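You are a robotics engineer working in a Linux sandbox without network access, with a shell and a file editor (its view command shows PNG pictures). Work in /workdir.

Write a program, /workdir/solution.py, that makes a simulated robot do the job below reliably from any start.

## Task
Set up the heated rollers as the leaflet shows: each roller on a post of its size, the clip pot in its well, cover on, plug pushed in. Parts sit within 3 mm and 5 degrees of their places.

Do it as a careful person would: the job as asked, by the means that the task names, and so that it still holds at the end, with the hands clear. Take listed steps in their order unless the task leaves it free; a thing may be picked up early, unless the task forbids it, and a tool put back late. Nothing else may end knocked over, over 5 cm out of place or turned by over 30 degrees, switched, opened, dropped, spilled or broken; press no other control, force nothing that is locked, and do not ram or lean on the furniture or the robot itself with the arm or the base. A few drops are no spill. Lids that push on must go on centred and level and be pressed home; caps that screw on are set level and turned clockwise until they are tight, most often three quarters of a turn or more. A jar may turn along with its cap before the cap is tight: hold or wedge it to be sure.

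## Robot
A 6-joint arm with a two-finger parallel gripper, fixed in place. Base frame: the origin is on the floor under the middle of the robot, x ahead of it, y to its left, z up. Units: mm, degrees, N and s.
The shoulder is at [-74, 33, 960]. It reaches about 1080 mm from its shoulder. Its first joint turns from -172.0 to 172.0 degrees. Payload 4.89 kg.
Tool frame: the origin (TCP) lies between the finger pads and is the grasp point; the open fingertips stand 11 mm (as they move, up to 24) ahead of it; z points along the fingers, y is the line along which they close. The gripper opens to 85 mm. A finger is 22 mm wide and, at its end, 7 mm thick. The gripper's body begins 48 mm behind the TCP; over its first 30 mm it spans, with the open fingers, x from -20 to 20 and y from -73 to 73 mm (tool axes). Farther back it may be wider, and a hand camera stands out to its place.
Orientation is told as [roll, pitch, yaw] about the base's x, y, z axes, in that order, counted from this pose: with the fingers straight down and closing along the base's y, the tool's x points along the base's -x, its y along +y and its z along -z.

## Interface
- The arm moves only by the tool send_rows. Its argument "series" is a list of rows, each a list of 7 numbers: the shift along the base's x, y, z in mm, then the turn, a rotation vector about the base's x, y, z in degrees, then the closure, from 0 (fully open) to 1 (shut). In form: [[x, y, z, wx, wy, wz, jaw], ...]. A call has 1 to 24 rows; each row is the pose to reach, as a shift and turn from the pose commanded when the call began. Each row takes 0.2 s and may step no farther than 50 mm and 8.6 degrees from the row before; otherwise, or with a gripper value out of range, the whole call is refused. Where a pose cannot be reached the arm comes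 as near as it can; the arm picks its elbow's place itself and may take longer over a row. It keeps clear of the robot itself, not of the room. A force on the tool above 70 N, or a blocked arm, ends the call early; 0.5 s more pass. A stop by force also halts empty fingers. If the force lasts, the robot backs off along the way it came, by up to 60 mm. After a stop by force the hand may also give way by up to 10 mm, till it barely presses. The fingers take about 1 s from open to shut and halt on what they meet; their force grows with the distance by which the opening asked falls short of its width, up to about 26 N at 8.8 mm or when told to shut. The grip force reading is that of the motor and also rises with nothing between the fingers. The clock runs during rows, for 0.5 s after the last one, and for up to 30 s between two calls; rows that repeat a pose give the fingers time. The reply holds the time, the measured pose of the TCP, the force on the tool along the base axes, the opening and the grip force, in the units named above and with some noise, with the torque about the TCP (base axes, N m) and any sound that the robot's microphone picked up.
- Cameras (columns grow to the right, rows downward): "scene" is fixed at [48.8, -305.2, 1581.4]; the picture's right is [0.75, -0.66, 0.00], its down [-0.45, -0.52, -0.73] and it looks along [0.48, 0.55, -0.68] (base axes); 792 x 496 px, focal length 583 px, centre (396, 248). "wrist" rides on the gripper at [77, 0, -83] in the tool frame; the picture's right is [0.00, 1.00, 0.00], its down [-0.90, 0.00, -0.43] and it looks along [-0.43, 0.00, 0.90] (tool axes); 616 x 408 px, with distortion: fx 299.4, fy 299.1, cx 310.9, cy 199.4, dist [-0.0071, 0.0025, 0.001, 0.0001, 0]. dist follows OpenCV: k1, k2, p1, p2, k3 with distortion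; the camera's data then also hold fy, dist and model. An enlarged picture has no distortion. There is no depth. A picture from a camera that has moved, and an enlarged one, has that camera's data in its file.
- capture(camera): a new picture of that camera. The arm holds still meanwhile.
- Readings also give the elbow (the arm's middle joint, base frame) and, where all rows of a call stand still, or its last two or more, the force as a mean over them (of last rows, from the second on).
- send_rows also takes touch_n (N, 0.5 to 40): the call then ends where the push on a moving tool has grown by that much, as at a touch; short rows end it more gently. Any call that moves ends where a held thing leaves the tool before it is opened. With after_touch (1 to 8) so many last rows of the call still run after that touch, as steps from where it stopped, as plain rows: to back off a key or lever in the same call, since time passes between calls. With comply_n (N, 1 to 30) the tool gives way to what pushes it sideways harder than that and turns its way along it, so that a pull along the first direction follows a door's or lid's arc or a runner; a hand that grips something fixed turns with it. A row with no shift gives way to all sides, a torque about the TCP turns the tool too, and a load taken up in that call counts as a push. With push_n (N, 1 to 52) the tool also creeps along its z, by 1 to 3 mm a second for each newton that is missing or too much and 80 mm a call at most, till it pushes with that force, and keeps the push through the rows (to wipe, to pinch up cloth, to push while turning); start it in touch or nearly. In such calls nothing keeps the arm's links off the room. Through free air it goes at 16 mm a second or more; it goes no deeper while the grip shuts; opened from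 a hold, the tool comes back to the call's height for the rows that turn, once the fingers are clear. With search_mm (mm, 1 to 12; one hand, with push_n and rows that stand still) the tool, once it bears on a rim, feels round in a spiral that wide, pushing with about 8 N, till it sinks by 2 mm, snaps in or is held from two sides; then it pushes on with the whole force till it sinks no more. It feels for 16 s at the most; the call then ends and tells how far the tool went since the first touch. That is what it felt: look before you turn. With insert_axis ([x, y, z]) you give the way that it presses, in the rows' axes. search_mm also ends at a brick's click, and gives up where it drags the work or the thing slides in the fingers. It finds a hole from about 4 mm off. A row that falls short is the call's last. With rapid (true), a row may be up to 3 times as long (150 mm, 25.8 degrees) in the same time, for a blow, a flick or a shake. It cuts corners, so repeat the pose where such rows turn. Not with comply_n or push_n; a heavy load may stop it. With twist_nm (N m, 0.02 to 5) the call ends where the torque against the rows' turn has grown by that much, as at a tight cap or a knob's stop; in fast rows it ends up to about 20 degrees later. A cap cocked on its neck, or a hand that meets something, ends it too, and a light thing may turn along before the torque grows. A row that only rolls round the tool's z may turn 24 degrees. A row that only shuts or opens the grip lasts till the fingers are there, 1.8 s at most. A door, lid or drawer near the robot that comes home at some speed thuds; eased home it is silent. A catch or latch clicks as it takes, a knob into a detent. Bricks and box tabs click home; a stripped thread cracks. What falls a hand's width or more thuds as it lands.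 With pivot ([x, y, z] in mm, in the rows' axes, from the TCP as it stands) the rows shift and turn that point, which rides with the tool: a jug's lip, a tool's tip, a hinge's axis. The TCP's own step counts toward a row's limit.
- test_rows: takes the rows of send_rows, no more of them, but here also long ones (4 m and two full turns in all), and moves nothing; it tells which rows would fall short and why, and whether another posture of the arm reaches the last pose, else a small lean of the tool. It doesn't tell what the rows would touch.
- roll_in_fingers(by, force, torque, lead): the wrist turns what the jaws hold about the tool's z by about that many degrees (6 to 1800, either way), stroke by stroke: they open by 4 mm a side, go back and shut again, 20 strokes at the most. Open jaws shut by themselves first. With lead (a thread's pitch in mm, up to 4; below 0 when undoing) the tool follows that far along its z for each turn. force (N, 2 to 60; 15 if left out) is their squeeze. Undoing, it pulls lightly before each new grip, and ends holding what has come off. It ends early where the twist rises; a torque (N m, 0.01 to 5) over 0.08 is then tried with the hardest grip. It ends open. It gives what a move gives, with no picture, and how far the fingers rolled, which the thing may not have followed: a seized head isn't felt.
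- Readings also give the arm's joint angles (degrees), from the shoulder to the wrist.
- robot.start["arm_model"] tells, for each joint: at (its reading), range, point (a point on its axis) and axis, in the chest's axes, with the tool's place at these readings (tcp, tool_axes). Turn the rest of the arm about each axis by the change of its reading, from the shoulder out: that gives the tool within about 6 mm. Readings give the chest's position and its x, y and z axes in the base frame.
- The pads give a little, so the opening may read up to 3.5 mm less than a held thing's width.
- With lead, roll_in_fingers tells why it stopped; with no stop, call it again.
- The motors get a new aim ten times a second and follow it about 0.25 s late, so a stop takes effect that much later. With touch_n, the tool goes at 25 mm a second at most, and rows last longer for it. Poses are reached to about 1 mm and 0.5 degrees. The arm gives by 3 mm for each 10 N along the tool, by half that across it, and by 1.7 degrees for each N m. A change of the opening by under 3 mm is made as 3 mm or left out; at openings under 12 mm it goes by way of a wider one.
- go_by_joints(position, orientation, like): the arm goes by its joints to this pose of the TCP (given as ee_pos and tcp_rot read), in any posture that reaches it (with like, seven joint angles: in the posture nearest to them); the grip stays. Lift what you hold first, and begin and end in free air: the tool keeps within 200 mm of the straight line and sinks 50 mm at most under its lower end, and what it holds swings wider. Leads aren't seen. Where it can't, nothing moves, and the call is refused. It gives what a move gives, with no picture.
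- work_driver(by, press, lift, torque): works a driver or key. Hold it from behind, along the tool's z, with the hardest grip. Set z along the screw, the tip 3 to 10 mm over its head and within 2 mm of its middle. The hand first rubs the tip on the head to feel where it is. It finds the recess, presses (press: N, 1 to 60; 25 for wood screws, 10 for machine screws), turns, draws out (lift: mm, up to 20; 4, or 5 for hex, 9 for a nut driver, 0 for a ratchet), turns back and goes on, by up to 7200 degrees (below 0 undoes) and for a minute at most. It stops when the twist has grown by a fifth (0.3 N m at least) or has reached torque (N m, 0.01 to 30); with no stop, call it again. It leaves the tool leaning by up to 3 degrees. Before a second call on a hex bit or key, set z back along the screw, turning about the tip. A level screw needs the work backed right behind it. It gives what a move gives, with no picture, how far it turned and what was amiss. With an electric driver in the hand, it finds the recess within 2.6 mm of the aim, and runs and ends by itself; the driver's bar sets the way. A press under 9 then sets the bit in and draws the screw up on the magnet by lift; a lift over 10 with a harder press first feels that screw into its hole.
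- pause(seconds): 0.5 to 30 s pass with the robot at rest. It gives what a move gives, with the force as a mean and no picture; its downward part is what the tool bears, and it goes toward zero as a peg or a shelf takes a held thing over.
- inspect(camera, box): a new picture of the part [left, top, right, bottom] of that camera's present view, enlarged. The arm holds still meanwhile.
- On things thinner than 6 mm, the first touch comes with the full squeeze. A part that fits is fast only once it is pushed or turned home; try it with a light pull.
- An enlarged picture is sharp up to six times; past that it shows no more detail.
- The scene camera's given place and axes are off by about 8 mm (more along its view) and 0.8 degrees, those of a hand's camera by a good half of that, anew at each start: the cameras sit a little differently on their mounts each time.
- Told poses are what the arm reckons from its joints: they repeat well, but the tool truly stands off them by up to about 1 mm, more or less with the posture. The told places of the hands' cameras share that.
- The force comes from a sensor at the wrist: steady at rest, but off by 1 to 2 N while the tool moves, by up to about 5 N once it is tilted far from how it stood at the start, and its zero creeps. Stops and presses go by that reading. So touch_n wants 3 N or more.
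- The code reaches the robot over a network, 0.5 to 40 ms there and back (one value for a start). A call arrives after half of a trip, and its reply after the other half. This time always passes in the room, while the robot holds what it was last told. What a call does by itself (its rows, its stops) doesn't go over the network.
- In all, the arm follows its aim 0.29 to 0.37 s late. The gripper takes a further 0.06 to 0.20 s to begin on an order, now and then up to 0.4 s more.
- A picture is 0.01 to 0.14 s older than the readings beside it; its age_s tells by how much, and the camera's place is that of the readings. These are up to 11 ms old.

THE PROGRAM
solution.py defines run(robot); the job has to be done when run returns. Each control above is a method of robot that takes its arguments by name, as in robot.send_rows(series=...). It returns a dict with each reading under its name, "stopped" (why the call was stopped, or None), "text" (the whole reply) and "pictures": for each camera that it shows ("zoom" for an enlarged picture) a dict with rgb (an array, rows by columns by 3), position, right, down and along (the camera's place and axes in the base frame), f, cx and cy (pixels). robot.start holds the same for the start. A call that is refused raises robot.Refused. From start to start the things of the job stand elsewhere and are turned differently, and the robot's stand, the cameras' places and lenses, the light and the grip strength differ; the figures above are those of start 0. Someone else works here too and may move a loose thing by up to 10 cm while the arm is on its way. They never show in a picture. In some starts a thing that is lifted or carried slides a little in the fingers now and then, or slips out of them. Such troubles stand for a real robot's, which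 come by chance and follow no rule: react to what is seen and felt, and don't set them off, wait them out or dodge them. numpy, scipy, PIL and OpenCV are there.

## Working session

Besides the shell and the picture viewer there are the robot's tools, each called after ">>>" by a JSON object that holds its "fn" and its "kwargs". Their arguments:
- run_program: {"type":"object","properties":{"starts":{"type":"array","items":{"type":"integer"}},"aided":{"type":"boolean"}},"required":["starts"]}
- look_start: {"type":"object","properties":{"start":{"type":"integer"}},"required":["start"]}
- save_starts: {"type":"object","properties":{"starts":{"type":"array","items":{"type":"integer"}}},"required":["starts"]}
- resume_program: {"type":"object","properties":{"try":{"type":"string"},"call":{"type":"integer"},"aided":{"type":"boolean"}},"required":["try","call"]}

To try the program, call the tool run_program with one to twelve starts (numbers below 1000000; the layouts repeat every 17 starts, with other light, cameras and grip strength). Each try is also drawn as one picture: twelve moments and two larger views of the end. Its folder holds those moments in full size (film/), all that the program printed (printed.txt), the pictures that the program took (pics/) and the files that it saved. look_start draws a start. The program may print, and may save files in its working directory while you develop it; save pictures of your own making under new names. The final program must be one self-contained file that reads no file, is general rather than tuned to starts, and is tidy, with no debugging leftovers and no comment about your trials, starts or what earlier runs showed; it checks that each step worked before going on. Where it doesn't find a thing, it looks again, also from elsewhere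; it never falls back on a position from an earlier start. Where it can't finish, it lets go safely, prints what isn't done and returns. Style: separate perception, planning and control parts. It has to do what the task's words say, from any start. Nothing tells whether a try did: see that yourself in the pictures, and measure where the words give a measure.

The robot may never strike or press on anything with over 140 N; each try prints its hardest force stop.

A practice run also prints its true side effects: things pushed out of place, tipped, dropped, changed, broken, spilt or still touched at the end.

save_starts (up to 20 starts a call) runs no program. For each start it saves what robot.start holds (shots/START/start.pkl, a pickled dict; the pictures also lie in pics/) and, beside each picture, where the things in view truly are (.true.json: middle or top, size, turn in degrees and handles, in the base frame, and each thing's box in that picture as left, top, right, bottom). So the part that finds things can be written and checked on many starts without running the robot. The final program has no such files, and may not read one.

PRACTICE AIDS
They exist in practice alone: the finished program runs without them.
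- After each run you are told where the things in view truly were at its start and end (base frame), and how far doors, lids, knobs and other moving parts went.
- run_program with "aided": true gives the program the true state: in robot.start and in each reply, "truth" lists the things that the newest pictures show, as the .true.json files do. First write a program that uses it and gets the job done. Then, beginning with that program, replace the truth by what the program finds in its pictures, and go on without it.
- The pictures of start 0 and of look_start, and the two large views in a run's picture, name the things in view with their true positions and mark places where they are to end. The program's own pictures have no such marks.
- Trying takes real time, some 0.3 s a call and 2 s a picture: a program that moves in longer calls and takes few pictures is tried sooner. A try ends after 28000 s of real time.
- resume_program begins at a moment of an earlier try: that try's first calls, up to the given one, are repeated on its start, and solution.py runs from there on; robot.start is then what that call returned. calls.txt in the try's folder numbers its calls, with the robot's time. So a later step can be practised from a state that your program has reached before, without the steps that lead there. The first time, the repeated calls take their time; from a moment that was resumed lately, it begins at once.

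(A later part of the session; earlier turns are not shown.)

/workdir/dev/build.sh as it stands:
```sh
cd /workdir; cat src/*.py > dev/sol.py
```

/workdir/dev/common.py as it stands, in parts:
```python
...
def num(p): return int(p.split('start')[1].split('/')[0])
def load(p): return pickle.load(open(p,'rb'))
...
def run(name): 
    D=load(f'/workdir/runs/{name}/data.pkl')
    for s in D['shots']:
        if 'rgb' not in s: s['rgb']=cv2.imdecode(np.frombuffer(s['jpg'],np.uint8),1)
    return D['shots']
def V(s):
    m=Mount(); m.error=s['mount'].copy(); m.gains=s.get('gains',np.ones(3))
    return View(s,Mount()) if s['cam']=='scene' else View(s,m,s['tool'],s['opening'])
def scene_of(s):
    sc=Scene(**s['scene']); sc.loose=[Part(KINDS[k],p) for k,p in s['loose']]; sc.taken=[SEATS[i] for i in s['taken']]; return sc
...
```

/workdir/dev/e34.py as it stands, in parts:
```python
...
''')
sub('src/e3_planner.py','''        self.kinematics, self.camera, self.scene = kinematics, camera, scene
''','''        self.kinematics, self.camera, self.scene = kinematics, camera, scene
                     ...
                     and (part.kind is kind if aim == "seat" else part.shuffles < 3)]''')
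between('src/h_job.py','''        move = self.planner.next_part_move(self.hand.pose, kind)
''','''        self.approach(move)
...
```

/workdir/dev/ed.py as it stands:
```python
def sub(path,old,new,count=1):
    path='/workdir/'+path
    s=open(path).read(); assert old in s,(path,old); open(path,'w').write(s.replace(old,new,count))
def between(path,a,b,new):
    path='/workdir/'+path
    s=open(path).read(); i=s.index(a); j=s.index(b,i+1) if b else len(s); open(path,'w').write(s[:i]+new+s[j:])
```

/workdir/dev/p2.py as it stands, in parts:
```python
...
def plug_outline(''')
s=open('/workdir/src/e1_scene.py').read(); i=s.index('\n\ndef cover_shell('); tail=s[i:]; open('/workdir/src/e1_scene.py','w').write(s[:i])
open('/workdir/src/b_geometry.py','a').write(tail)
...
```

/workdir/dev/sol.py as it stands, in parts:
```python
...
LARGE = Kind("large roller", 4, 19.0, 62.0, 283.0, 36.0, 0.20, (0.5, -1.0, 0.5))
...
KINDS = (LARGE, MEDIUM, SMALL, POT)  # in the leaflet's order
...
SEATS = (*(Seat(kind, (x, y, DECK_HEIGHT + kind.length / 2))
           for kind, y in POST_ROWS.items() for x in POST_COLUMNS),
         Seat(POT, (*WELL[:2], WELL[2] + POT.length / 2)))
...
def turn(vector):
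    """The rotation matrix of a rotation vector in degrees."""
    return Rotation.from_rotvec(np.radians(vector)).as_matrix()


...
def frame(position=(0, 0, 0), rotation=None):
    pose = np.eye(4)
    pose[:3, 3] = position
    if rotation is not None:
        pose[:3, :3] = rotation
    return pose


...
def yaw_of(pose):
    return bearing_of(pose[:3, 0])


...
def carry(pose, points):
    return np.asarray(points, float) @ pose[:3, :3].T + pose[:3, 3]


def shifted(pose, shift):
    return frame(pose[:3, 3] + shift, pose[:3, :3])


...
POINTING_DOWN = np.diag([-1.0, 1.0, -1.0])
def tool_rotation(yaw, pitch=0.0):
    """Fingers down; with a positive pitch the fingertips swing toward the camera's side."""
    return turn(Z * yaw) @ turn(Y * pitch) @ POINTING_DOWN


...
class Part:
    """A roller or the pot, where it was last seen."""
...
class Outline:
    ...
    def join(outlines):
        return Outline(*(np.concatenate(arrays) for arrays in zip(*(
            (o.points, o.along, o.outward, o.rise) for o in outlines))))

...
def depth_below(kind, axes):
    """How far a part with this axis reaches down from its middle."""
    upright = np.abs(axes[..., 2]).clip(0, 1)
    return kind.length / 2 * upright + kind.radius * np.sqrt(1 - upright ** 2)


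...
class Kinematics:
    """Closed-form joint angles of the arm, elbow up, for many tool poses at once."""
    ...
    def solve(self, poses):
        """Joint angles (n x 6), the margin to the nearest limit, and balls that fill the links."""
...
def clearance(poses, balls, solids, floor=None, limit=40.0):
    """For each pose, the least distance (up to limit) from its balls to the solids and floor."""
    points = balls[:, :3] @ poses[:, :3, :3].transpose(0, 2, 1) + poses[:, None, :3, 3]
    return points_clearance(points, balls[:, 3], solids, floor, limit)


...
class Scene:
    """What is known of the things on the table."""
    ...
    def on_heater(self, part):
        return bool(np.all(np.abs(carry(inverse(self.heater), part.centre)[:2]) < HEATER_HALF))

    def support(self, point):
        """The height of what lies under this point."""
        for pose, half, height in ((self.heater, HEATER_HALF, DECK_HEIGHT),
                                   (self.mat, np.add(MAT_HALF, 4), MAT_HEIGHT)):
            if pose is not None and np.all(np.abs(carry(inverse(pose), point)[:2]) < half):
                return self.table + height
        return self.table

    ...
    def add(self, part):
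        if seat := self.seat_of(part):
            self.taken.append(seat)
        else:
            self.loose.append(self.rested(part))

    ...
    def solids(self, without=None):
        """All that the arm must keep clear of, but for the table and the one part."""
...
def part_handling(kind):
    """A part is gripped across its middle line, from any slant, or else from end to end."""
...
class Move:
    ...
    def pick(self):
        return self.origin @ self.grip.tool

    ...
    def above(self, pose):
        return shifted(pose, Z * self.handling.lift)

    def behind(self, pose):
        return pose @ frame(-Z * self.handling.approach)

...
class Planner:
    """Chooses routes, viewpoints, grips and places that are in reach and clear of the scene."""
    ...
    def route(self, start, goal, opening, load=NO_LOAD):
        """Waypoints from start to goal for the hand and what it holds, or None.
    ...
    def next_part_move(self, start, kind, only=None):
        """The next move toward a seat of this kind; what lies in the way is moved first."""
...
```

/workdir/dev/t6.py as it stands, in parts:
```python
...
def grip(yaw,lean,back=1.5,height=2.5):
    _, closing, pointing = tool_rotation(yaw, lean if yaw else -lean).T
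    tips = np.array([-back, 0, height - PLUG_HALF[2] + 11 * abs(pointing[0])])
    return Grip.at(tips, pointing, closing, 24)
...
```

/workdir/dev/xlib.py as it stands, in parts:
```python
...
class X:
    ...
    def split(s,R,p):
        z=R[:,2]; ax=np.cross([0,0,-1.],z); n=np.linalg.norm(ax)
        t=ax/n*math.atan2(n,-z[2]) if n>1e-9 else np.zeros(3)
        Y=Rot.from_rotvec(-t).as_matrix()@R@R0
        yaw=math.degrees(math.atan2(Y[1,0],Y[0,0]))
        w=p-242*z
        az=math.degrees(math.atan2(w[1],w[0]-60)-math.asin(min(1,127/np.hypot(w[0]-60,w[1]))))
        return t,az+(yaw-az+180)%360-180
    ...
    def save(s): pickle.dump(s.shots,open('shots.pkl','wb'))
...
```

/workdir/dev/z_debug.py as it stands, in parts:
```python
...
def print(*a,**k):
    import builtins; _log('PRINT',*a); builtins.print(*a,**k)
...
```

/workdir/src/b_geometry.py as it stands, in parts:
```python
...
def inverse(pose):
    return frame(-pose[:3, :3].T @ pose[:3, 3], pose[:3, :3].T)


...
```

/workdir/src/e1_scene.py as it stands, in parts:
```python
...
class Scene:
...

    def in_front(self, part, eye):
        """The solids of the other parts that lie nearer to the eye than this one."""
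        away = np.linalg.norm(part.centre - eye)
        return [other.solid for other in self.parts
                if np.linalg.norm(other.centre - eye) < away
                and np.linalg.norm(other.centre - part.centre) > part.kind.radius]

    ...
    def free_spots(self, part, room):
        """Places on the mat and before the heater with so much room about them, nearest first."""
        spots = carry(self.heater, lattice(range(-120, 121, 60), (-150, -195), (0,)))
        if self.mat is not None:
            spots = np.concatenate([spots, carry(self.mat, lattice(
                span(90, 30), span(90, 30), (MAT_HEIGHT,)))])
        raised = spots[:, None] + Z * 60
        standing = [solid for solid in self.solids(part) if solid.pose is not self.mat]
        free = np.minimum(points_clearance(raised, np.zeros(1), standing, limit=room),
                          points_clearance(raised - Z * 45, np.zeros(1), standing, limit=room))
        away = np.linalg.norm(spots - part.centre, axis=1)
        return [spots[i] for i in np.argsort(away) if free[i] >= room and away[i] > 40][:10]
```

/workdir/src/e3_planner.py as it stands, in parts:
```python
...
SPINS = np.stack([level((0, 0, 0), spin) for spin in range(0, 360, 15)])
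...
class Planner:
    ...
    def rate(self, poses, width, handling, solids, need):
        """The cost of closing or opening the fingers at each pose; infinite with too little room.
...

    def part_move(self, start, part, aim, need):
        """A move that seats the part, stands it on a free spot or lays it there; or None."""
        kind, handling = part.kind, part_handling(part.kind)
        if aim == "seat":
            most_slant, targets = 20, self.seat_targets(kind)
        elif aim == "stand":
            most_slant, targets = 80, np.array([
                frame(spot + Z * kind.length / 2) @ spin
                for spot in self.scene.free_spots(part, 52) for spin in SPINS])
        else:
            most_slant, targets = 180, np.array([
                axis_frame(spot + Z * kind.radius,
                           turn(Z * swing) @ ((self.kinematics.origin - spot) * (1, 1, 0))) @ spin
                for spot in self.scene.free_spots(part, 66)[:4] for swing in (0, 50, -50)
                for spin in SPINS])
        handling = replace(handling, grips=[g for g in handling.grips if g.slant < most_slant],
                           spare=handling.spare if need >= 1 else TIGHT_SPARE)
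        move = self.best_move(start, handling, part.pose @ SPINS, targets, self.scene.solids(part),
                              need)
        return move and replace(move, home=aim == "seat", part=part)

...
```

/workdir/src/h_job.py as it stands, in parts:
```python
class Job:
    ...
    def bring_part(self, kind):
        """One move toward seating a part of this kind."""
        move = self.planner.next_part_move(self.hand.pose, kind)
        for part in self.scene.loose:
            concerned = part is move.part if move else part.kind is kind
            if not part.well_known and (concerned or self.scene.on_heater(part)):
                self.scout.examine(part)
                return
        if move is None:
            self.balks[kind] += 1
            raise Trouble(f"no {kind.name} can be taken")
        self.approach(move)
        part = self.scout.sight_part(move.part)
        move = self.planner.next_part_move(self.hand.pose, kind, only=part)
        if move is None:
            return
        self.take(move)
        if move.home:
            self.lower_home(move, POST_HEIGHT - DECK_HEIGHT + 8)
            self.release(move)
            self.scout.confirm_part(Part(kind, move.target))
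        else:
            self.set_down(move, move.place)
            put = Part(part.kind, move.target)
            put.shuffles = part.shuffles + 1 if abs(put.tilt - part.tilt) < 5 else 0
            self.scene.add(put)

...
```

```bash
cd /workdir && cat dev/z_debug.py dev/common.py | head -170; cat dev/t_plan.py | head -60; cat dev/mkres.py
```

```text
# ---- development only: logging
import pickle as _pk, time as _time, traceback as _tb, sys as _sys
np.set_printoptions(precision=1, suppress=True, linewidth=200)
_LOG=[]; _SHOTS=[]; _J={}
def _log(*a):
    j=_J.get('job'); t=j.hand.reading['time'] if j else 0
    _LOG.append(f"{t:6.1f} "+' '.join(str(x) for x in a))
def _truth(name,near):
    L=[t for t in (_J.get('truth') or []) if name.split()[0] in t['name']]
    return min(L,key=lambda t:np.linalg.norm(np.array(t['centre'])-near)) if L else None
def _err(name,c):
    t=_truth(name,c)
    return '' if t is None else f"err{c-np.array(t['centre'])} ttilt {t['tilt']}"
def _rel(p): return carry(inverse(_J['job'].scene.heater),p)
def _wrap(cls,name,after=None,before=None):
    f=getattr(cls,name)
    def g(self,*a,**k):
        if before: before(self,*a,**k)
        r=f(self,*a,**k)
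        if after: after(self,r,*a,**k)
        return r
    setattr(cls,name,g)
def _picture(self,camera='wrist',box=None):
    r=self.robot.capture(camera=camera) if box is None else self.robot.inspect(camera=camera,box=[int(v) for v in box])
    p=r['pictures']['zoom' if box is not None else camera]
    if r.get('truth'): _J['truth']=r['truth']
    fr=[f.name for f in _tb.extract_stack()[:-1] if f.name not in('g','snap','look_at','look_from_front','<listcomp>','look_round')][-1]
    j=_J['job']; sc=j.scene; mv=j.pilot.held
    s={k:v for k,v in p.items() if k!='rgb'}
    s.update(jpg=cv2.imencode('.webp',p['rgb'],[cv2.IMWRITE_WEBP_QUALITY,97])[1].tobytes(),tag=fr,cam=camera,tool=self.pose,opening=self.opening,truth=r.get('truth'),time=self.reading['time'],mount=j.pilot.mount.error.copy(),gains=j.pilot.mount.gains.copy(),
      scene=dict(heater=sc.heater,leaflet=sc.leaflet,mat=sc.mat,loose_cover=sc.loose_cover,loose_plug=sc.loose_plug,covered=sc.covered),loose=[(KINDS.index(q.kind),q.pose) for q in sc.loose],taken=[SEATS.index(x) for x in sc.taken],held=mv and (mv.handling.name,mv.grip.tool,mv.target))
    _SHOTS.append(s); _log(f'#{len(_SHOTS)-1}',fr)
    return p
Hand.picture=_picture
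_fit=fit_outline
def fit_outline(views,outline_of,pose,leeway,reaches,pivot=None):
    r=_fit(views,outline_of,pose,leeway,reaches,pivot)
    who=_sys._getframe(1).f_code.co_name; who2=_sys._getframe(2).f_code.co_name
    if who in('sight_thing','shows_cover_on','plug_is_in') or who2 in('track_heater','confirm_part'):
        base=pose if pivot is None else pivot; d=inverse(base)@r[0]@inverse(pose)@base
        _log('   fit',who if who not in('fit_heater','fit_part') else who2,d[:3,3],turn_vector(d[:3,:3]),f'share {r[1]:.2f}')
    return r
_held=fit_held
def fit_held(v,o,e,sw):
    p,sh=_held(v,o,e,sw); piv=v.tool@frame(Z*12); d=inverse(piv)@p@inverse(e)@piv
    _log('   fit held',d[:3,3],turn_vector(d[:3,:3]),f'share {sh:.2f}'); return p,sh
_stray=stray_colour
def stray_colour(*a):
    r=_stray(*a)
    if r>20: _log('   stray',round(r))
    return r
_verdict=verdict_on
def verdict_on(part,*a):
    r=_verdict(part,*a)
    if r is False: _log('   verdict no',part.kind.name,_rel(part.centre))
    return r
def _sent(self,r,rows,**k):
    if k or r: _log('   send',len(rows),k,(r or '')[:60],'F',self.force,_rel(self.pose[:3,3]),[l for l in self.reading['text'].splitlines() if 'heard' in l] or '')
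    elif 'heard' in self.reading['text']: _log('   ',[l for l in self.reading['text'].splitlines() if 'heard' in l])
_wrap(Hand,'send',_sent)
_wrap(Hand,'nudge',lambda s,r,sh:_log('   nudge',sh,'F',s.force,_rel(s.pose[:3,3]),s.pose[:3,2]@_J['job'].scene.heater[:3,:3]*57.3))
_wrap(Job,'gauge_hold',lambda s,r,m:_log('   gauged',m.grip.tips,round(m.grip.slant,1)),lambda s,m:_log('   before',m.grip.tips,round(m.grip.slant,1)))
def _parts(self,r,*a,**k):
    sc=self.scene; _log('survey: taken',len(sc.taken),'missing',[sc.missing(k) for k in KINDS],'mat',None if sc.mat is None else _rel(sc.mat[:3,3]),'leaf',None if sc.leaflet is None else _rel(sc.leaflet[:3,3]),'H',sc.heater[:3,3],round(yaw_of(sc.heater),2),'mount',self.pilot.mount.error,'gains',self.pilot.mount.gains*100)
    for q in sc.loose: _log('     ',q.kind.name,_rel(q.centre),round(q.tilt),f'{q.score:.2f}',round(q.top_evidence) if q.top_evidence<1e9 else '',_err(q.kind.name,q.centre))
_wrap(Scout,'survey',_parts)
def _ex(self,r,part):
    q=self.scene.loose[-1] if self.scene.loose else part; _log('examined',q.kind.name,_rel(q.centre),'axis',q.axis@self.scene.heater[:3,:3],round(q.tilt),f'{q.score:.2f}',round(q.top_evidence),'moved',q.centre-part.centre,_err(q.kind.name,q.centre))
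_wrap(Scout,'examine',_ex)
_wrap(Scout,'sight_part',lambda s,q,part:_log('   sighted',q.centre-part.centre,f'{q.score:.2f}',_err(q.kind.name,q.centre)))
_wrap(Job,'take',lambda s,r,m:_log('   took',s.hand.opening),lambda s,m:_log('TAKE',m.handling.name,_rel(m.origin[:3,3]),'home' if m.home else 'aside',_rel(m.target[:3,3]),'slant',round(m.grip.slant),'tilt',round(angle_between(m.pick[:3,2],-Z)),f'cost {m.cost:.1f}'))
def _relz(s,m):
    d=inverse(m.place)@s.hand.pose; _log('   release, off',d[:3,3],turn_vector(d[:3,:3]))
_wrap(Job,'release',None,_relz)
_run=run
def print(*a,**k):
    import builtins; _log('PRINT',*a); builtins.print(*a,**k)
def run(robot):
    init=Job.__init__
    def keep(self,r): init(self,r); _J['job']=self
    Job.__init__=keep; t0=_time.time()
    try: _run(robot)
    except Exception: _log(_tb.format_exc()); print(_tb.format_exc()[-600:])
    finally:
        _log('real',round(_time.time()-t0),'cpu',round(_time.process_time()))
        open('log.txt','w').write('\n'.join(_LOG)+'\n'); _pk.dump(dict(shots=_SHOTS,start={k:v for k,v in robot.start.items() if k not in('pictures',)}),open('data.pkl','wb'))
import os,glob,pickle,time,subprocess
subprocess.run(['bash','/workdir/dev/build.sh'])
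from sol import *
np.set_printoptions(precision=2,suppress=True,linewidth=170)
DS=sorted(glob.glob('/workdir/runs/00[89]_start*/data.pkl'),key=lambda p:int(p.split('start')[1].split('/')[0])%17)
def num(p): return int(p.split('start')[1].split('/')[0])
def load(p): return pickle.load(open(p,'rb'))
def mk(s,mount):
    if s['cam']=='scene': return View(s,Mount())
    if 'tool' in s: return View(s,mount,s['tool'],s['opening'])
    return View(s,mount,frame(s['p'],s['R']),s['width'])
def u8(v): return np.ascontiguousarray(np.clip(v.image,0,255).astype(np.uint8))
def dots(im,px,c=(255,0,0),r=8):
    for u in np.reshape(px,(-1,2)):
        if np.abs(u).max()<5000: cv2.circle(im,tuple(np.int32(u*16).tolist()),r,c,-1,cv2.LINE_AA,4)
    return im
def sheet(ims,cols,out='/workdir/pics/a.png',sc=1):
    h=max(i.shape[0] for i in ims); w=max(i.shape[1] for i in ims); W=np.zeros((h*-(-len(ims)//cols),w*cols,3),np.uint8)
    for k,i in enumerate(ims): W[k//cols*h:k//cols*h+i.shape[0],k%cols*w:k%cols*w+i.shape[1]]=i if i.ndim==3 else i[...,None]
    if sc!=1: W=cv2.resize(W,None,fx=sc,fy=sc,interpolation=cv2.INTER_AREA if sc<1 else cv2.INTER_CUBIC)
    cv2.imwrite(out,W[...,::-1])
def trueH(i):
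    import json
    T=json.load(open(f'/workdir/shots/{i}/pics/000_scene.true.json'))['things']; pl=[t for t in T if 'plug' in t['name']][0]
    return level([*pl['centre'][:2],740],pl['yaw']-180)@frame([-220,-149.3,0])
def run(name): 
    D=load(f'/workdir/runs/{name}/data.pkl')
    for s in D['shots']:
        if 'rgb' not in s: s['rgb']=cv2.imdecode(np.frombuffer(s['jpg'],np.uint8),1)
    return D['shots']
def V(s):
    m=Mount(); m.error=s['mount'].copy(); m.gains=s.get('gains',np.ones(3))
    return View(s,Mount()) if s['cam']=='scene' else View(s,m,s['tool'],s['opening'])
def scene_of(s):
    sc=Scene(**s['scene']); sc.loose=[Part(KINDS[k],p) for k,p in s['loose']]; sc.taken=[SEATS[i] for i in s['taken']]; return sc
def draw(v,outline_of,pose,im=None,c=(255,0,0),r=8):
    im=u8(v) if im is None else im
    return dots(im,v.project(carry(pose,outline_of(v,pose).points)),c,r)
from common import *
import json,sys
KN={'large':LARGE,'mediu':MEDIUM,'small':SMALL,'clip ':POT}
C=pickle.load(open('cal.pkl','rb'))
def scene_of(p):
    D=load(p); m=Mount(); m.error=C[p][1]; H=C[p][0]; S={s['tag']:s for s in D['shots']}
    vs=[mk(S[k],m) for k in('h0','h1','h2','s0','s1','s2','c0')]
    sc=Scene(H,find_leaflet(vs[:6],H),find_mat(vs[3:6],H),search_cover(vs[6],carry(H,(330,0,0)),300)[0],H@level((220,155.4,8.5),-90))
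    zone=carry(H,lattice(range(-600,150,8),range(-320,320,8),(16,38,62,90,120)))
    allv=vs[3:6]
    for k in KINDS:
        for q in find_parts(k,allv,k.count,sc.parts,zone,H[2,3]):
            if q.tilt>6:
                cl=[mk(s,m) for s in D['shots'] if s['tag']=='close']; q=resolve_part(k,allv+cl,q.pose)
            sc.add(q)
    return sc,D['start'],inverse(vs[0].tool)@vs[0].told
import os
if not os.path.exists('scenes.pkl'):
    out={}
    for p in DS:
        sc,st,cam=scene_of(p); out[num(p)%17]=(dict(heater=sc.heater,leaflet=sc.leaflet,mat=sc.mat,loose_cover=sc.loose_cover,loose_plug=sc.loose_plug),[(KINDS.index(q.kind),q.pose) for q in sc.loose],{k:v for k,v in st.items() if k not in('pictures','truth')},cam)
    pickle.dump(out,open('scenes.pkl','wb'))
SC=pickle.load(open('scenes.pkl','rb'))
for lay,(d,parts,st,cam) in SC.items():
    if sys.argv[1:] and str(lay) not in sys.argv[1:]: continue
    sc=Scene(**d,loose=[Part(KINDS[k],P) for k,P in parts]); K=Kinematics(st); pl=Planner(K,cam,sc); pose=frame(st['ee_pos'],POINTING_DOWN); log=[]; t0=time.time()
    def do(mv,tag):
        global pose
        r1=pl.route(pose,mv.behind(mv.pick),mv.opening)
        if mv.part: sc.loose.remove(mv.part)
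        if tag=='cover': sc.loose_cover=None

        r2=pl.route(mv.above(mv.pick),mv.above(mv.place),mv.grip.width,mv.load); pose=mv.behind(mv.place)
        tl=lambda P:round(angle_between(P[:3,2],-Z))
        log.append(f"{tag}{'' if mv.home else '*'}[{round(mv.grip.slant)},{tl(mv.pick)},{tl(mv.place)},w{mv.grip.width:.0f} c{mv.cost:.1f} r{'X' if r1 is None else len(r1)}{'X' if r2 is None else len(r2)}]")
    for k in KINDS:
        n=0
        while sc.free_seats(k) and n<10:
            n+=1; mv=pl.next_part_move(pose,k)
            if mv is None: log.append('NONE'); break
            do(mv,mv.part.kind.name[0]); sc.add(Part(mv.part.kind,mv.target))
    mv=pl.cover_move(pose)
    if mv: do(mv,'cover')
    else: log.append('NOCOVER')
    sc.covered=True
    for n in range(4):
        mv=pl.plug_move(pose)
        if not mv: log.append('NOPLUG'); break
        do(mv,"plug"); mv.then and (log.append(f"THEN{mv.then.grip.slant:.0f} {mv.grip.tips} {mv.then.grip.tips} {(inverse(sc.heater)@mv.then.origin)[:2,3]} {yaw_of(inverse(sc.heater)@mv.then.origin):.0f}")); log.append("td"+str((inverse(sc.heater)@pl.touch_down(mv.then or mv))[:2,3])); log.append(str((inverse(sc.heater)@mv.target)[:2,3].round())+str(round(yaw_of(inverse(sc.heater)@mv.target)))); sc.loose_plug=mv.target
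        if mv.home: break
    print(lay,round(time.time()-t0,1),' '.join(log))
# usage: mkres.py RUN SHOT BODYFILE -> solution.py that restores the job's state as at that shot, then runs BODYFILE's exp(job, robot)
import sys,pickle,base64,zlib,glob
run,i,body=sys.argv[1],int(sys.argv[2]),sys.argv[3]
D=pickle.load(open(f'/workdir/runs/{run}/data.pkl','rb')); s=dict(D['shots'][i]); s.pop('truth',None)
w=[dict(x) for x in D['shots'] if x['cam']=='wrist' and x['f']<400][0]; w.pop('truth',None)
st={k:v for k,v in D['start'].items() if k!='truth'}
s.pop('jpg')
def plain(o):
    import numpy as np
    if isinstance(o,np.ndarray): return ('__a',o.tolist())
    if isinstance(o,np.generic): return o.item()
    if isinstance(o,dict): return {k:plain(v) for k,v in o.items()}
    if isinstance(o,(list,tuple)): return [plain(v) for v in o]
    return o
blob=base64.b64encode(zlib.compress(pickle.dumps(plain((s,w,st))))).decode()
src=''.join(open(f).read() for f in sorted(glob.glob('/workdir/src/*.py')))+open('/workdir/dev/z_debug.py').read()
src+=f'''
import base64 as _b, zlib as _z, types as _ty
def _un(o):
    if isinstance(o,tuple) and o and o[0]=='__a': return np.array(o[1])
    if isinstance(o,dict): return {{k:_un(v) for k,v in o.items()}}
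    if isinstance(o,list): return [_un(v) for v in o]
    return o
_S,_W,_ST=_un(_pk.loads(_z.decompress(_b.b64decode("{blob}"))))
def _run(robot):
    _W['rgb']=cv2.imdecode(np.frombuffer(_W['jpg'],np.uint8),1)
    st=dict(_ST); st['pictures']={{'wrist':_W}}
    job=Job(_ty.SimpleNamespace(start=st,Refused=robot.Refused))
    job.planner.camera=inverse(_W['tool'])@job.pilot.lens.told
    job.hand.robot=robot; job.hand.reading=robot.start; job.pilot.mount.error=_S['mount']; job.pilot.mount.gains=_S.get('gains',np.ones(3))
    sc=job.scene
    for k,v in _S['scene'].items(): setattr(sc,k,v)
    sc.loose=[Part(KINDS[k],p) for k,p in _S['loose']]; sc.taken=[SEATS[i] for i in _S['taken']]
    job.begun=True
    exp(job,robot)
'''+open(body).read()
open('/workdir/solution.py','w').write(src)
```

>>> {"fn": "save_starts", "kwargs": {"starts": [1035]}}

```text
shots/1035: start.pkl, pics/000_scene.true.json, pics/000_wrist.true.json
```

```bash
cd /workdir/dev && cat > t40.py <<'EOF'
from common import *
SC=pickle.load(open('scenes.pkl','rb'))
st=pickle.load(open('/workdir/shots/1035/start.pkl','rb'))
d,parts,st15,cam=SC[15]
print(st['chest position'],st15['chest position'],d['heater'][:3,3])
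sc=Scene(**d); sc.taken=[s for s in SEATS if s is not SEATS[3]]
K=Kinematics(st); pl=Planner(K,cam,sc); pose=frame([600,400,1000],POINTING_DOWN)
print(K.origin,K.upper_arm,K.forearm,K.offset,K.hand,K.wrist, 'leaflet', sc.leaflet[:3,3], yaw_of(sc.leaflet))
for xy in ((687,795),(703,767),(701,765),(705,769),(720,780),(690,770)):
    sc.loose=[Part(LARGE,frame([*xy,779]))]
    t=time.time(); mv=pl.next_part_move(pose,LARGE)
    print(xy, round(np.linalg.norm(np.array(xy)-K.origin[:2])), mv and (mv.home,round(mv.grip.slant),round(mv.cost,1),K.solve(mv.pick[None])[0]), round(time.time()-t,1))
EOF
python3 t40.py; cd /workdir; ls runs/027_start1035/pics/*.png | tr '\n' ' ' | sed 's#runs/027_start1035/pics/##g; s#_wrist.png##g'
```

```text
000_scene.png 000 001_scene.png 003 006 010 012 015 017 021 025 033 039 041 045 048 050 053 056 063 069 071 079 085 088 100 112 126 129 131 135 137 139 141 145 147 149 151 155 158 165 171 173 180 185 187 194 199 201 207 212 216 221 227 229 235 241 243 249 255 257 268 274 280 283 289 295 297 299 301 303 305 307 309 312 314 316 318 320 322 324 326 328 331 333 335 337 339 341 343 345 347 349 352 354 356 358 360 362 364 Traceback (most recent call last):
  File "/workdir/dev/t40.py", line 4, in <module>
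    d,parts,st15,cam=SC[15]
                     ~~^^^^
KeyError: 15
```

```bash
cd /workdir/dev && python3 - <<'EOF'
import pickle,glob
print(sorted(pickle.load(open('scenes.pkl','rb'))))
import os
for d in sorted(glob.glob('/workdir/runs/*')):
    n=int(d.split('start')[1])
    if n%17==15: print(d, os.path.exists(d+'/data.pkl'))
EOF
cd /workdir && python3 - <<'EOF'
from PIL import Image, ImageDraw
ids=['295','297','299','301','303','305','307','309','312']
W,H=520,344
sh=Image.new('RGB',(W*3,H*3))
for i,k in enumerate(ids):
    im=Image.open(f'runs/027_start1035/pics/{k}_wrist.png').convert('RGB').resize((W,H)); ImageDraw.Draw(im).text((4,4),k,fill='red'); sh.paste(im,((i%3)*W,(i//3)*H))
sh.save('/tmp/a.png')
EOF
```

```text
[0, 1, 2, 3, 4, 5, 6, 7, 8, 9, 10, 11, 12, 14, 16]
/workdir/runs/010_start15 True
/workdir/runs/012_start185 True
/workdir/runs/016_start219 True
/workdir/runs/017_start253 True
/workdir/runs/020_start525 True
/workdir/runs/027_start1035 False
```

View /tmp/a.png

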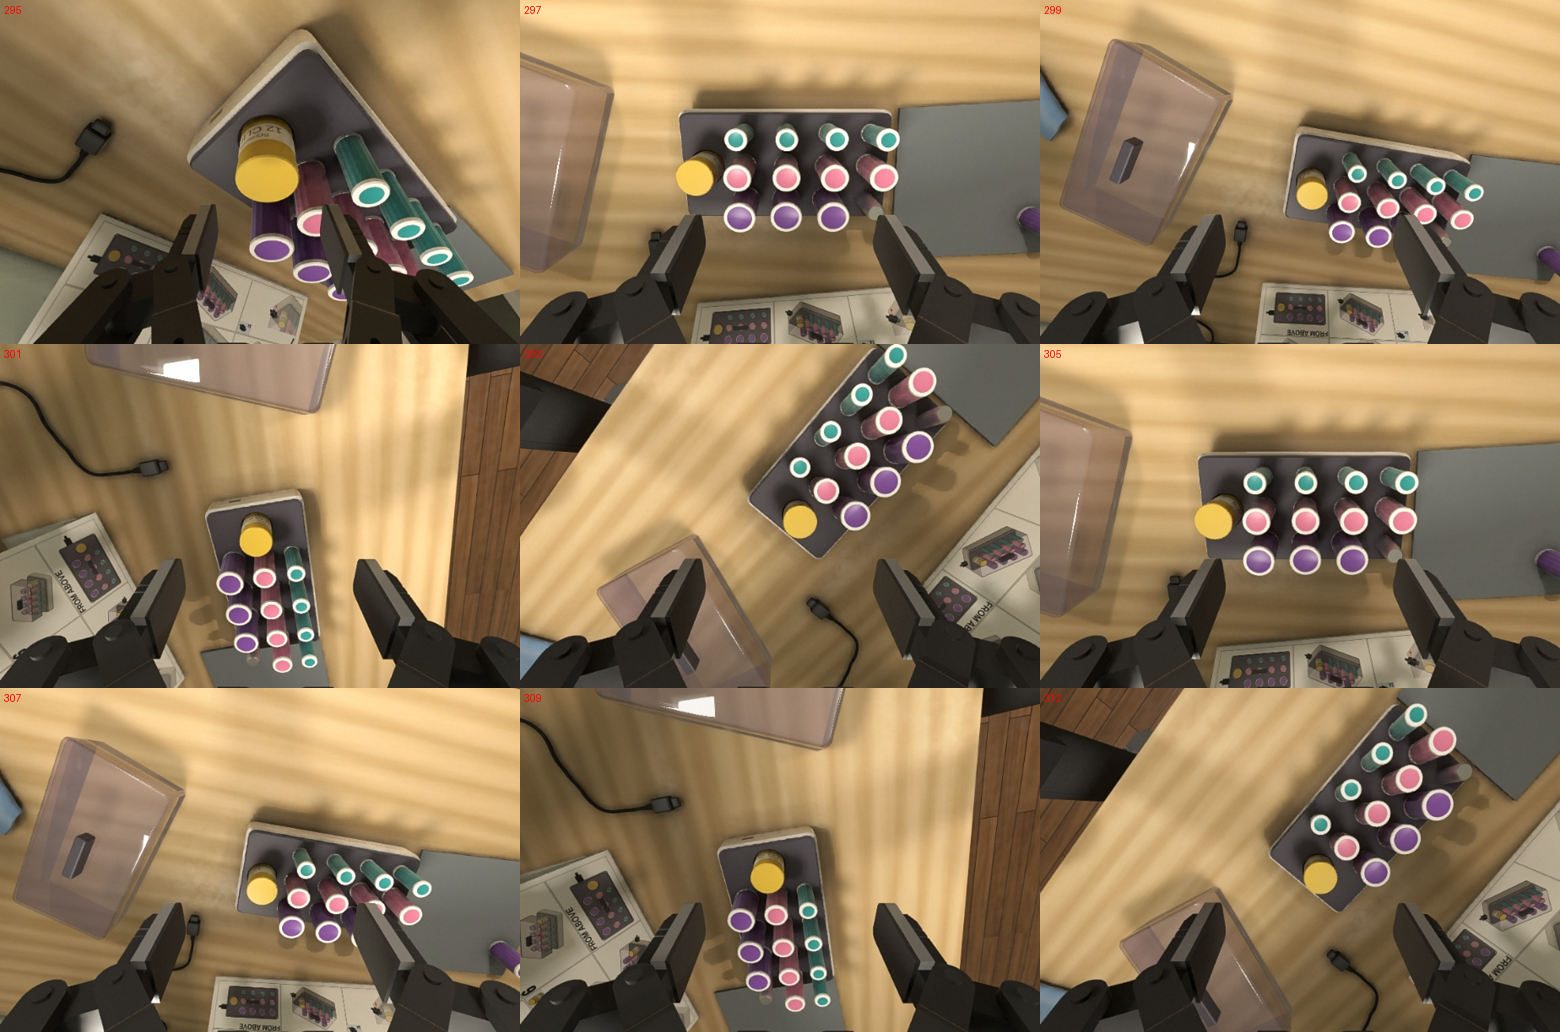

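```bash
cd /workdir/dev && cat > t40.py <<'EOF'
from common import *
st=pickle.load(open('/workdir/shots/1035/start.pkl','rb'))
S=run('020_start525'); s=S[12]
v=V(S[2]); cam=inverse(v.tool)@v.told
sc=scene_of(s); sc.taken=[s for s in SEATS if s is not SEATS[3]]
K=Kinematics(st); pl=Planner(K,cam,sc); pose=frame([600,400,1000],POINTING_DOWN)
print(K.origin,K.upper_arm,K.forearm,K.offset,K.hand,K.wrist, 'leaflet', sc.leaflet[:3,3], yaw_of(sc.leaflet),'H',sc.heater[:3,3])
for xy in ((687,795),(703,767),(701,765),(705,769),(720,780),(690,770)):
    sc.loose=[Part(LARGE,frame([*xy,779]))]
    t=time.time(); mv=pl.next_part_move(pose,LARGE)
    print(xy, round(np.linalg.norm(np.array(xy)-K.origin[:2])), mv and (mv.home,round(mv.grip.slant),round(mv.cost,1),K.solve(mv.pick[None])[0]), round(time.time()-t,1))
EOF
python3 t40.py; grep -E "TAKE large|examined|survey|large roller \[" ../runs/020_start525/log.txt | cut -c1-220; sed -n 1,130p ../src/b_geometry.py | grep -n "well_known" ; grep -n -A34 "^class Part" ../src/b_geometry.py
```

```text
[ 60.1   0.  960. ] 424.9832658966781 392.00613012532574 134.00718 242.07447 99.94831788591294 leaflet [864.86 409.31 740.37] -84.23229236778239 H [604.51 361.21 740.37]
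(687, 795) 1012 (False, 30, np.float64(3.6), array([[ 44.01,  75.7 ,  29.18, 134.88,  89.51,  -0.86]])) 0.6
(703, 767) 1001 (False, 30, np.float64(3.5), array([[ 44.11,  74.43,  31.67, 135.34,  97.  ,  12.28]])) 0.4
(701, 765) 998 (False, 30, np.float64(3.5), array([[ 44.1 ,  73.74,  33.09, 136.08,  97.  ,  12.28]])) 0.5
(705, 769) 1004 (False, 30, np.float64(3.6), array([[ 44.11,  75.14,  30.17, 134.56,  97.  ,  12.28]])) 0.4
(720, 780) 1022 (False, 30, np.float64(3.9), array([[ 41.83,  77.83,  25.43, 133.22,  88.42,  -2.75]])) 0.4
(690, 770) 995 (False, 30, np.float64(3.5), array([[ 46.82,  76.7 ,  26.19, 129.03, 105.29,  28.25]])) 0.4
  29.1 survey: taken 0 missing [0, 0, 0, 0] mat [-313.7   43.2    0. ] leaf [-47.2 260.5   0. ] H [604.4 361.7 740.4] -89.9 mount [ 1.6 -0.3 -3.6  0.4 -0.1  0.1] gains [101.  100.  100.5]
  29.1       large roller [-434.4   82.    39. ] 0 0.76 1272 
  29.1       large roller [-273.9  -60.3   39. ] 0 0.67 1525 
  29.1       large roller [-347.9   67.7   39. ] 0 0.74 1391 
  29.1       large roller [-277.6    5.4   39. ] 0 0.68 1496 
  39.3 TAKE large roller [-273.4  -59.7   39. ] home [55.2 46.3 89. ] slant 0 tilt 0 cost 0.6
  61.8 TAKE large roller [-277.2    7.    39. ] home [-0.8 46.3 89. ] slant 0 tilt 0 cost 0.4
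  86.2 TAKE large roller [-347.8   70.3   39. ] home [-56.8  46.3  89. ] slant 15 tilt 15 cost 1.9
 108.0 TAKE large roller [-435.3   84.    39. ] aside [-407.2   98.6   39. ] slant 30 tilt 30 cost 3.4
 127.9 TAKE large roller [-408.7   99.4   39. ] aside [-405.5   68.7   39. ] slant 30 tilt 30 cost 3.5
 147.7 TAKE large roller [-405.4   68.2   39. ] aside [-403.9   38.7   39. ] slant 30 tilt 30 cost 3.4
 165.0 TAKE large roller [-404.2   38.    39. ] home [-112.8   46.3   89. ] slant 15 tilt 15 cost 2.6
185:class Part:
186-    """A roller or the pot, where it was last seen."""
187-    kind: Kind
188-    pose: np.ndarray
189-    score: float = 1.0  # the share of its outline that was found
190-    top_evidence: float = math.inf  # the area (mm²) that told its top from its bottom
191-    examined: bool = False  # from close by
192-    shuffles: int = 0  # how often in a row it was put aside without being set up or laid down
193-
194-    @property
195-    def centre(self):
196-        return self.pose[:3, 3]
197-
198-    @property
199-    def axis(self):
200-        return self.pose[:3, 2]
201-
202-    @property
203-    def top(self):
204-        return self.centre + self.axis * self.kind.length / 2
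205-
206-    @property
207-    def tilt(self):
208-        return angle_between(self.axis, Z)
209-
210-    @property
211-    def well_known(self):
212-        return self.examined or (self.tilt < 1 and self.score > 0.5 and self.top_evidence > 150)
213-
214-    @property
215-    def solid(self):
216-        return Cylinder(self.pose, self.kind.radius, self.kind.length)
217-
218-
219-def axis_frame(centre, axis):
```

```bash
cd /workdir && python3 - <<'EOF'
from PIL import Image, ImageDraw
import os
ids=['033','039','041','045','048','050','053','056','063','069','071','079','085','088','100','112','126','129','131','135']
W,H=400,265
sh=Image.new('RGB',(W*4,H*5))
for i,k in enumerate(ids):
    im=Image.open(f'runs/027_start1035/pics/{k}_wrist.png').convert('RGB').resize((W,H)); ImageDraw.Draw(im).text((4,4),k,fill='red'); sh.paste(im,((i%4)*W,(i//4)*H))
sh.save('/tmp/a.png')
EOF
```

```text
(no output)
```

View /tmp/a.png

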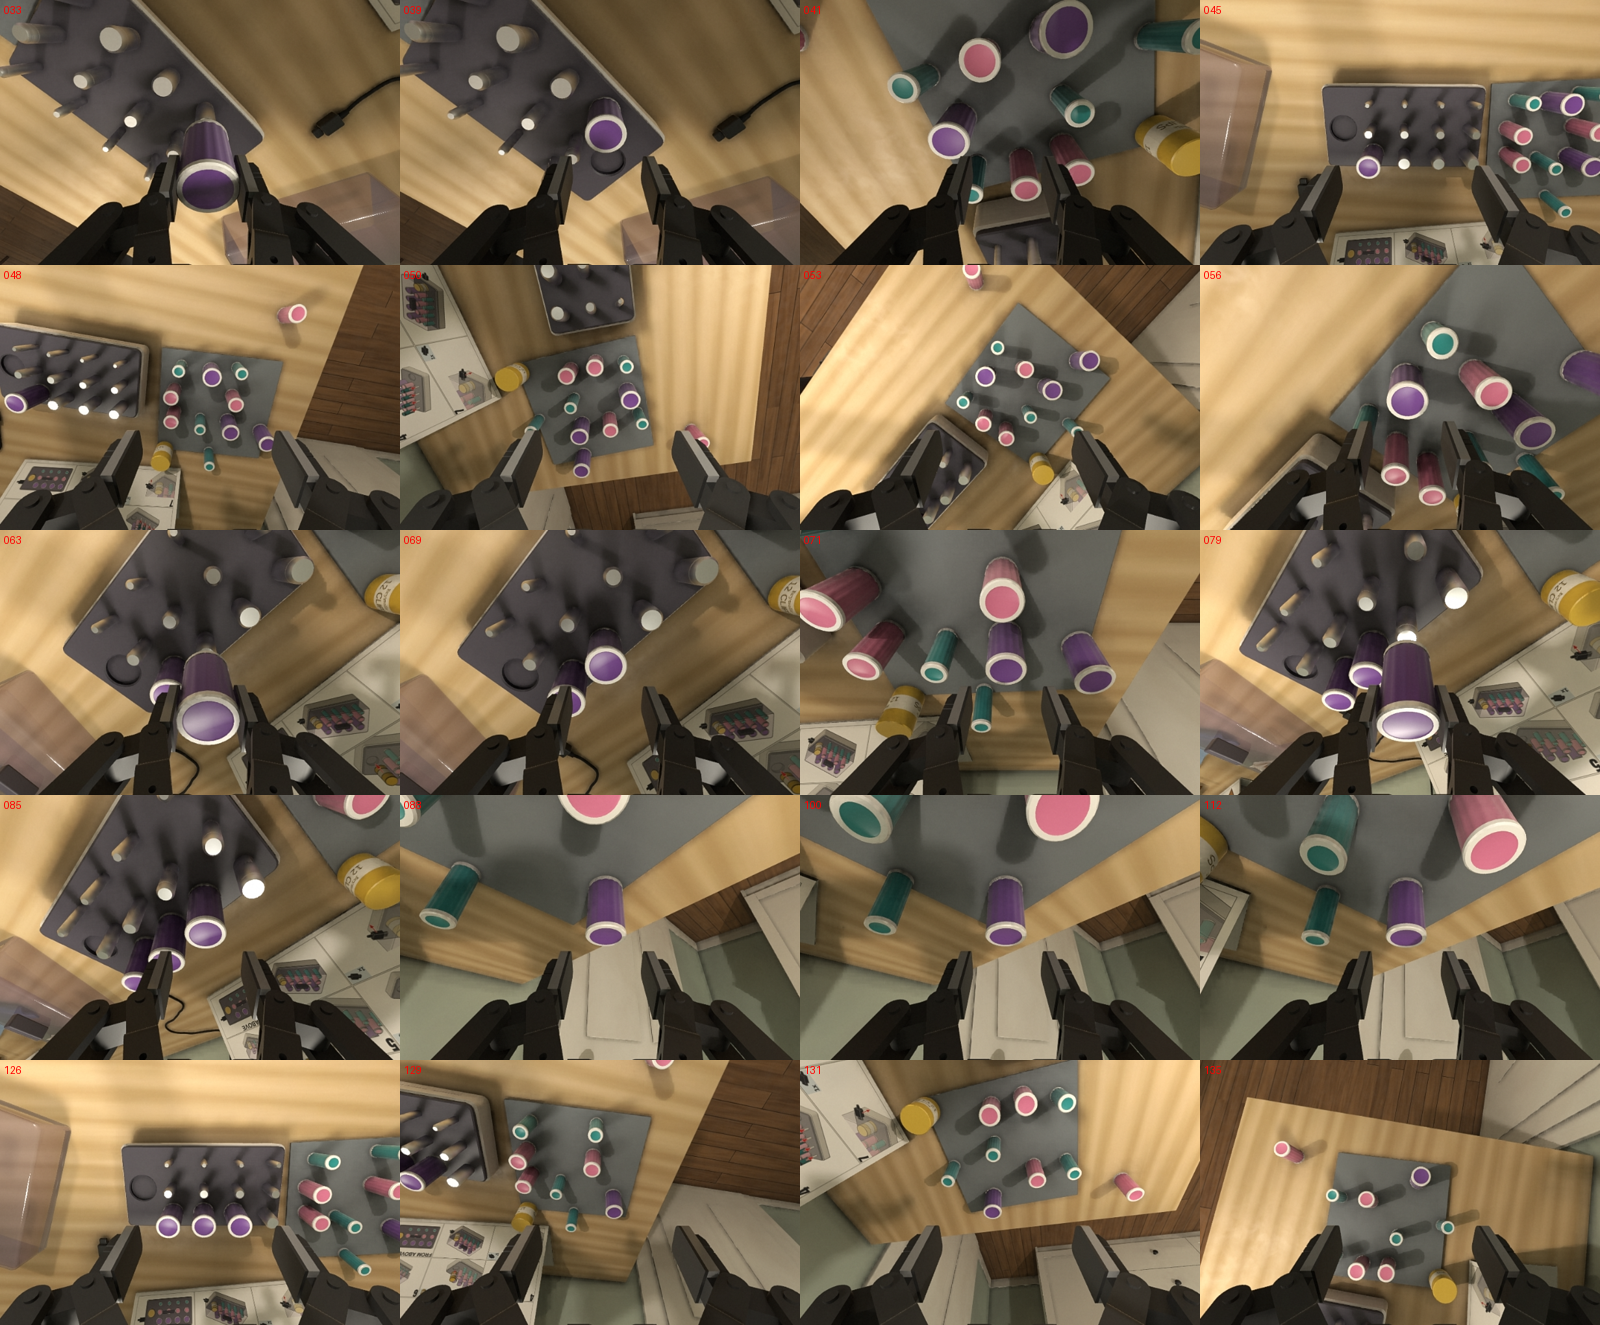

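```bash
cd /workdir/dev && nproc && cat > t41.py <<'EOF'
# planner Monte Carlo: all layouts, parts displaced by up to 10 cm
from common import *
import sys,multiprocessing as mp
cv2.setNumThreads(1)
if not os.path.exists('sc17.pkl'):
    out={}
    for p in sorted(glob.glob('/workdir/runs/0[12]*_start*/data.pkl'),reverse=True):
        n=num(p); r=int(p.split('runs/')[1][:3])
        if n%17 in out or r not in(15,16,17,19,20): continue
        D=load(p); S=D['shots']
        c=[s for s in S if len(s['loose'])==13 and not s['taken']]
        if not c: continue
        s=c[-1]; w=[x for x in S if x['cam']=='wrist' and x['f']<400][0]; w['rgb']=cv2.imdecode(np.frombuffer(w['jpg'],np.uint8),1); v=V(w)
        out[n%17]=(s['scene'],s['loose'],{k:x for k,x in D['start'].items() if k!='truth'},inverse(v.tool)@v.told)
    pickle.dump(out,open('sc17.pkl','wb'))
SC=pickle.load(open('sc17.pkl','rb'))
def sim(a):
    lay,seed=a; d,parts,st,cam=SC[lay]; rng=np.random.default_rng(seed*17+lay)
    sc=Scene(**d,loose=[Part(KINDS[k],P) for k,P in parts]); K=Kinematics(st); pl=Planner(K,cam,sc); pose=frame(st['ee_pos'],POINTING_DOWN); log=[]; t0=time.time()
    moved=[]
    for _ in range(3 if seed else 0):
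        for _ in range(50):
            i=rng.integers(13); q=sc.loose[i]
            if 5<q.tilt<85: continue
            sh=turn(Z*rng.uniform(0,360))@X*rng.uniform(30,100); P=shifted(q.pose,sh)
            P[2,3]=sc.support(P[:3,3])+depth_below(q.kind,q.axis)
            h=carry(inverse(sc.heater),P[:3,3])
            if sc.on_heater(Part(q.kind,P)) or h[0]<-520 or h[1]<-230 or h[1]>330: continue
            if clearance(shifted(P,Z*10)[None],part_handling(q.kind).balls,sc.solids(q))[0]>6:
                sc.loose[i]=Part(q.kind,P); moved.append(i); break
    balks=Counter(); aside=0; nr=0; troubles=Counter(); ok=False
    for step in range(80):
        kinds=list(filter(sc.free_seats,KINDS))
        if not kinds: ok=True; break
        k=min(kinds,key=lambda k:balks[k]//3)
        mv=pl.next_part_move(pose,k)
        bad=None
        if mv is None:
            balks[k]+=1; bad='NONE'
            if hasattr(sc,'doubt'): sc.doubt(k)
        elif pl.route(pose,mv.behind(mv.pick),mv.opening) is None: bad='R1'
        else:
            sc.loose.remove(mv.part)
            if pl.route(mv.above(mv.pick),mv.above(mv.place),mv.grip.width,mv.load) is None: bad='R2'; sc.loose.append(mv.part)
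        if bad:
            log.append(bad+k.name[0]); troubles[len(sc.taken)]+=1
            hp=carry(sc.heater,(-150,-100,260)); pose=frame(hp,tool_rotation(yaw_of(sc.heater)+90))
            if troubles[len(sc.taken)]>8: break
            continue
        pose=mv.behind(mv.place); put=Part(mv.part.kind,mv.target)
        if not mv.home: put.shuffles=mv.part.shuffles+1 if abs(put.tilt-mv.part.tilt)<5 else 0; aside+=1
        log.append(mv.part.kind.name[0]+('' if mv.home else f'*{round(mv.grip.slant)}>{round(put.tilt)}')); sc.add(put)
    left=[(q.kind.name[0],round(float(np.linalg.norm((q.centre-K.origin)[:2]))),round(q.tilt),carry(inverse(sc.heater),q.centre)[:2].round().tolist()) for q in sc.loose]
    return lay,seed,ok,aside,sum(troubles.values()),' '.join(log),left,round(time.time()-t0)
if __name__=='__main__':
    a,b=int(sys.argv[1]),int(sys.argv[2]); print('layouts',len(SC))
    with mp.Pool(int(os.environ.get('NP',4))) as P: R=P.map(sim,[(l,s) for s in range(a,b) for l in sorted(SC)],1)
    pickle.dump(R,open(sys.argv[3],'wb'))
    print('n',len(R),'ok',sum(r[2] for r in R),'asides',sum(r[3] for r in R),'with trouble',sum(r[4]>0 for r in R),'cpu',sum(r[-1] for r in R))
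    for r in R:
        if r[4]: print(*[str(x)[:170] for x in r])
EOF
time OMP_NUM_THREADS=1 OPENBLAS_NUM_THREADS=1 NP=$(nproc) timeout 570 python3 t41.py 0 6 /tmp/old.pkl
```

```text
2
layouts 17
real	9m30.011s
user	0m0.425s
sys	0m0.135s
```

```bash
cd /workdir/dev && pkill -f t41.py; cp ../solution.py /tmp/solution_v026.py; (OMP_NUM_THREADS=1 OPENBLAS_NUM_THREADS=1 NP=1 nohup python3 t41.py 0 6 /tmp/old.pkl > /tmp/old.txt 2>&1 &) ; sleep 8; python3 - <<'EOF'
from ed import *
sub('src/e1_scene.py','''        return [spots[i] for i in np.argsort(away) if free[i] >= room and away[i] > 40][:10]''',
'''        return [spots[i] for i in np.argsort(away) if free[i] >= room and away[i] > 40]''')
sub('src/e1_scene.py','''    def in_front(self, part, eye):''','''    def doubt(self, kind):
        """Has the loose parts of this kind looked at, and tried, afresh."""
        self.loose = [Part(kind, part.pose, score=0.0) if part.kind is kind else part
                      for part in self.loose]

    def in_front(self, part, eye):''')
sub('src/e3_planner.py','''    def part_move(self, start, part, aim, need):''','''    def handy_spots(self, part):
        """The nearest free spots; if there are such, those where a part can be taken from above."""
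        handling, solids = part_handling(part.kind), self.scene.solids(part)
        grip = min(handling.grips, key=lambda grip: grip.slant + grip.cost)
        poses = frame(Z * part.kind.length / 2) @ SPINS[::2] @ grip.tool
        spots = self.scene.free_spots(part, 52)
        handy = (spot for spot in spots if self.rate(frame(spot) @ poses, grip.width, handling,
                                                     solids, 4.0).min() < np.inf)
        return list(itertools.islice(handy, 10)) or spots[:10]

    def part_move(self, start, part, aim, need):''')
sub('src/e3_planner.py','''for spot in self.scene.free_spots(part, 52) for spin in SPINS])''','''for spot in self.handy_spots(part) for spin in SPINS])''')
sub('src/h_job.py','''            self.balks[kind] += 1
''','''            self.balks[kind] += 1
            self.scene.doubt(kind)
''')
EOF
python3 t40.py; (OMP_NUM_THREADS=1 OPENBLAS_NUM_THREADS=1 NP=1 nohup python3 t41.py 0 6 /tmp/new.pkl > /tmp/new.txt 2>&1 &); awk 'length>100' ../src/*.py
```

```text
[ 60.1   0.  960. ] 424.9832658966781 392.00613012532574 134.00718 242.07447 99.94831788591294 leaflet [864.86 409.31 740.37] -84.23229236778239 H [604.51 361.21 740.37]
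(687, 795) 1012 (False, 30, np.float64(3.6), array([[ 44.01,  75.7 ,  29.18, 134.88,  89.51,  -0.86]])) 0.9
(703, 767) 1001 (False, 30, np.float64(3.5), array([[ 44.11,  74.43,  31.67, 135.34,  97.  ,  12.28]])) 0.8
(701, 765) 998 (False, 30, np.float64(3.5), array([[ 44.1 ,  73.74,  33.09, 136.08,  97.  ,  12.28]])) 0.8
(705, 769) 1004 (False, 30, np.float64(3.5), array([[ 44.11,  75.14,  30.17, 134.56,  97.  ,  12.28]])) 0.9
(720, 780) 1022 (False, 30, np.float64(3.9), array([[ 41.83,  77.83,  25.43, 133.22,  88.42,  -2.75]])) 1.0
(690, 770) 995 (False, 30, np.float64(3.4), array([[ 46.82,  76.7 ,  26.19, 129.03, 105.29,  28.25]])) 0.8
```

```bash
while pgrep -f t41.py >/dev/null; do sleep 10; done; cat /tmp/old.txt; echo; cat /tmp/new.txt
```

```text
Still running in the background as job /tmp/bash_jobs.1000/477aab03d209 (pid 9460).
```

```bash
kill -- -$(cat /tmp/bash_jobs.1000/477aab03d209/pid); ps -eo pid,etime,time,cmd | grep "python3 t4[1]" | cut -c1-120; cat /tmp/old.txt /tmp/new.txt
```

```text
layouts 17
layouts 17
```

```bash
ps -eo pid,etime,time,cmd | grep -i "t4[1]" | cut -c1-160; cat /tmp/old.txt /tmp/new.txt; ls -la /tmp/*.pkl
```

```text
layouts 17
layouts 17
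ls: cannot access '/tmp/*.pkl': No such file or directory
```

```bash
while kill -0 9429 2>/dev/null || kill -0 9444 2>/dev/null; do sleep 10; done; cat /tmp/old.txt; echo; cat /tmp/new.txt
```

```text
Still running in the background as job /tmp/bash_jobs.1000/4397f047413b (pid 9641).
```

```bash
cat /tmp/bash_jobs.1000/4397f047413b/stdout
```

```text
layouts 17
n 102 ok 98 asides 150 with trouble 4 cpu 1373
15 0 False 4 12 l l l l*30>0 l*30>0 l*30>0 NONEl NONEl NONEl m m m m s s s s*30>0 s c NONEl NONEl NONEl NONEl NONEl NONEl NONEl NONEl NONEl [('l', 1001, 0, [-407.0, 98.0])] 14
15 1 False 4 12 l l l l*30>0 l*30>0 l*30>0 NONEl NONEl NONEl m m m m s s s s*30>0 s c NONEl NONEl NONEl NONEl NONEl NONEl NONEl NONEl NONEl [('l', 1001, 0, [-407.0, 98.0])] 14
15 3 False 4 12 l l l l*30>0 l*30>0 l*30>0 NONEl NONEl NONEl m m m m s s s s*30>0 s c NONEl NONEl NONEl NONEl NONEl NONEl NONEl NONEl NONEl [('l', 1001, 0, [-407.0, 98.0])] 13
15 4 False 4 12 l l l l*30>0 l*30>0 l*30>0 NONEl NONEl NONEl m m m m s s s s*30>0 s c NONEl NONEl NONEl NONEl NONEl NONEl NONEl NONEl NONEl [('l', 1001, 0, [-407.0, 98.0])] 13

layouts 17
n 102 ok 102 asides 140 with trouble 0 cpu 1390
```

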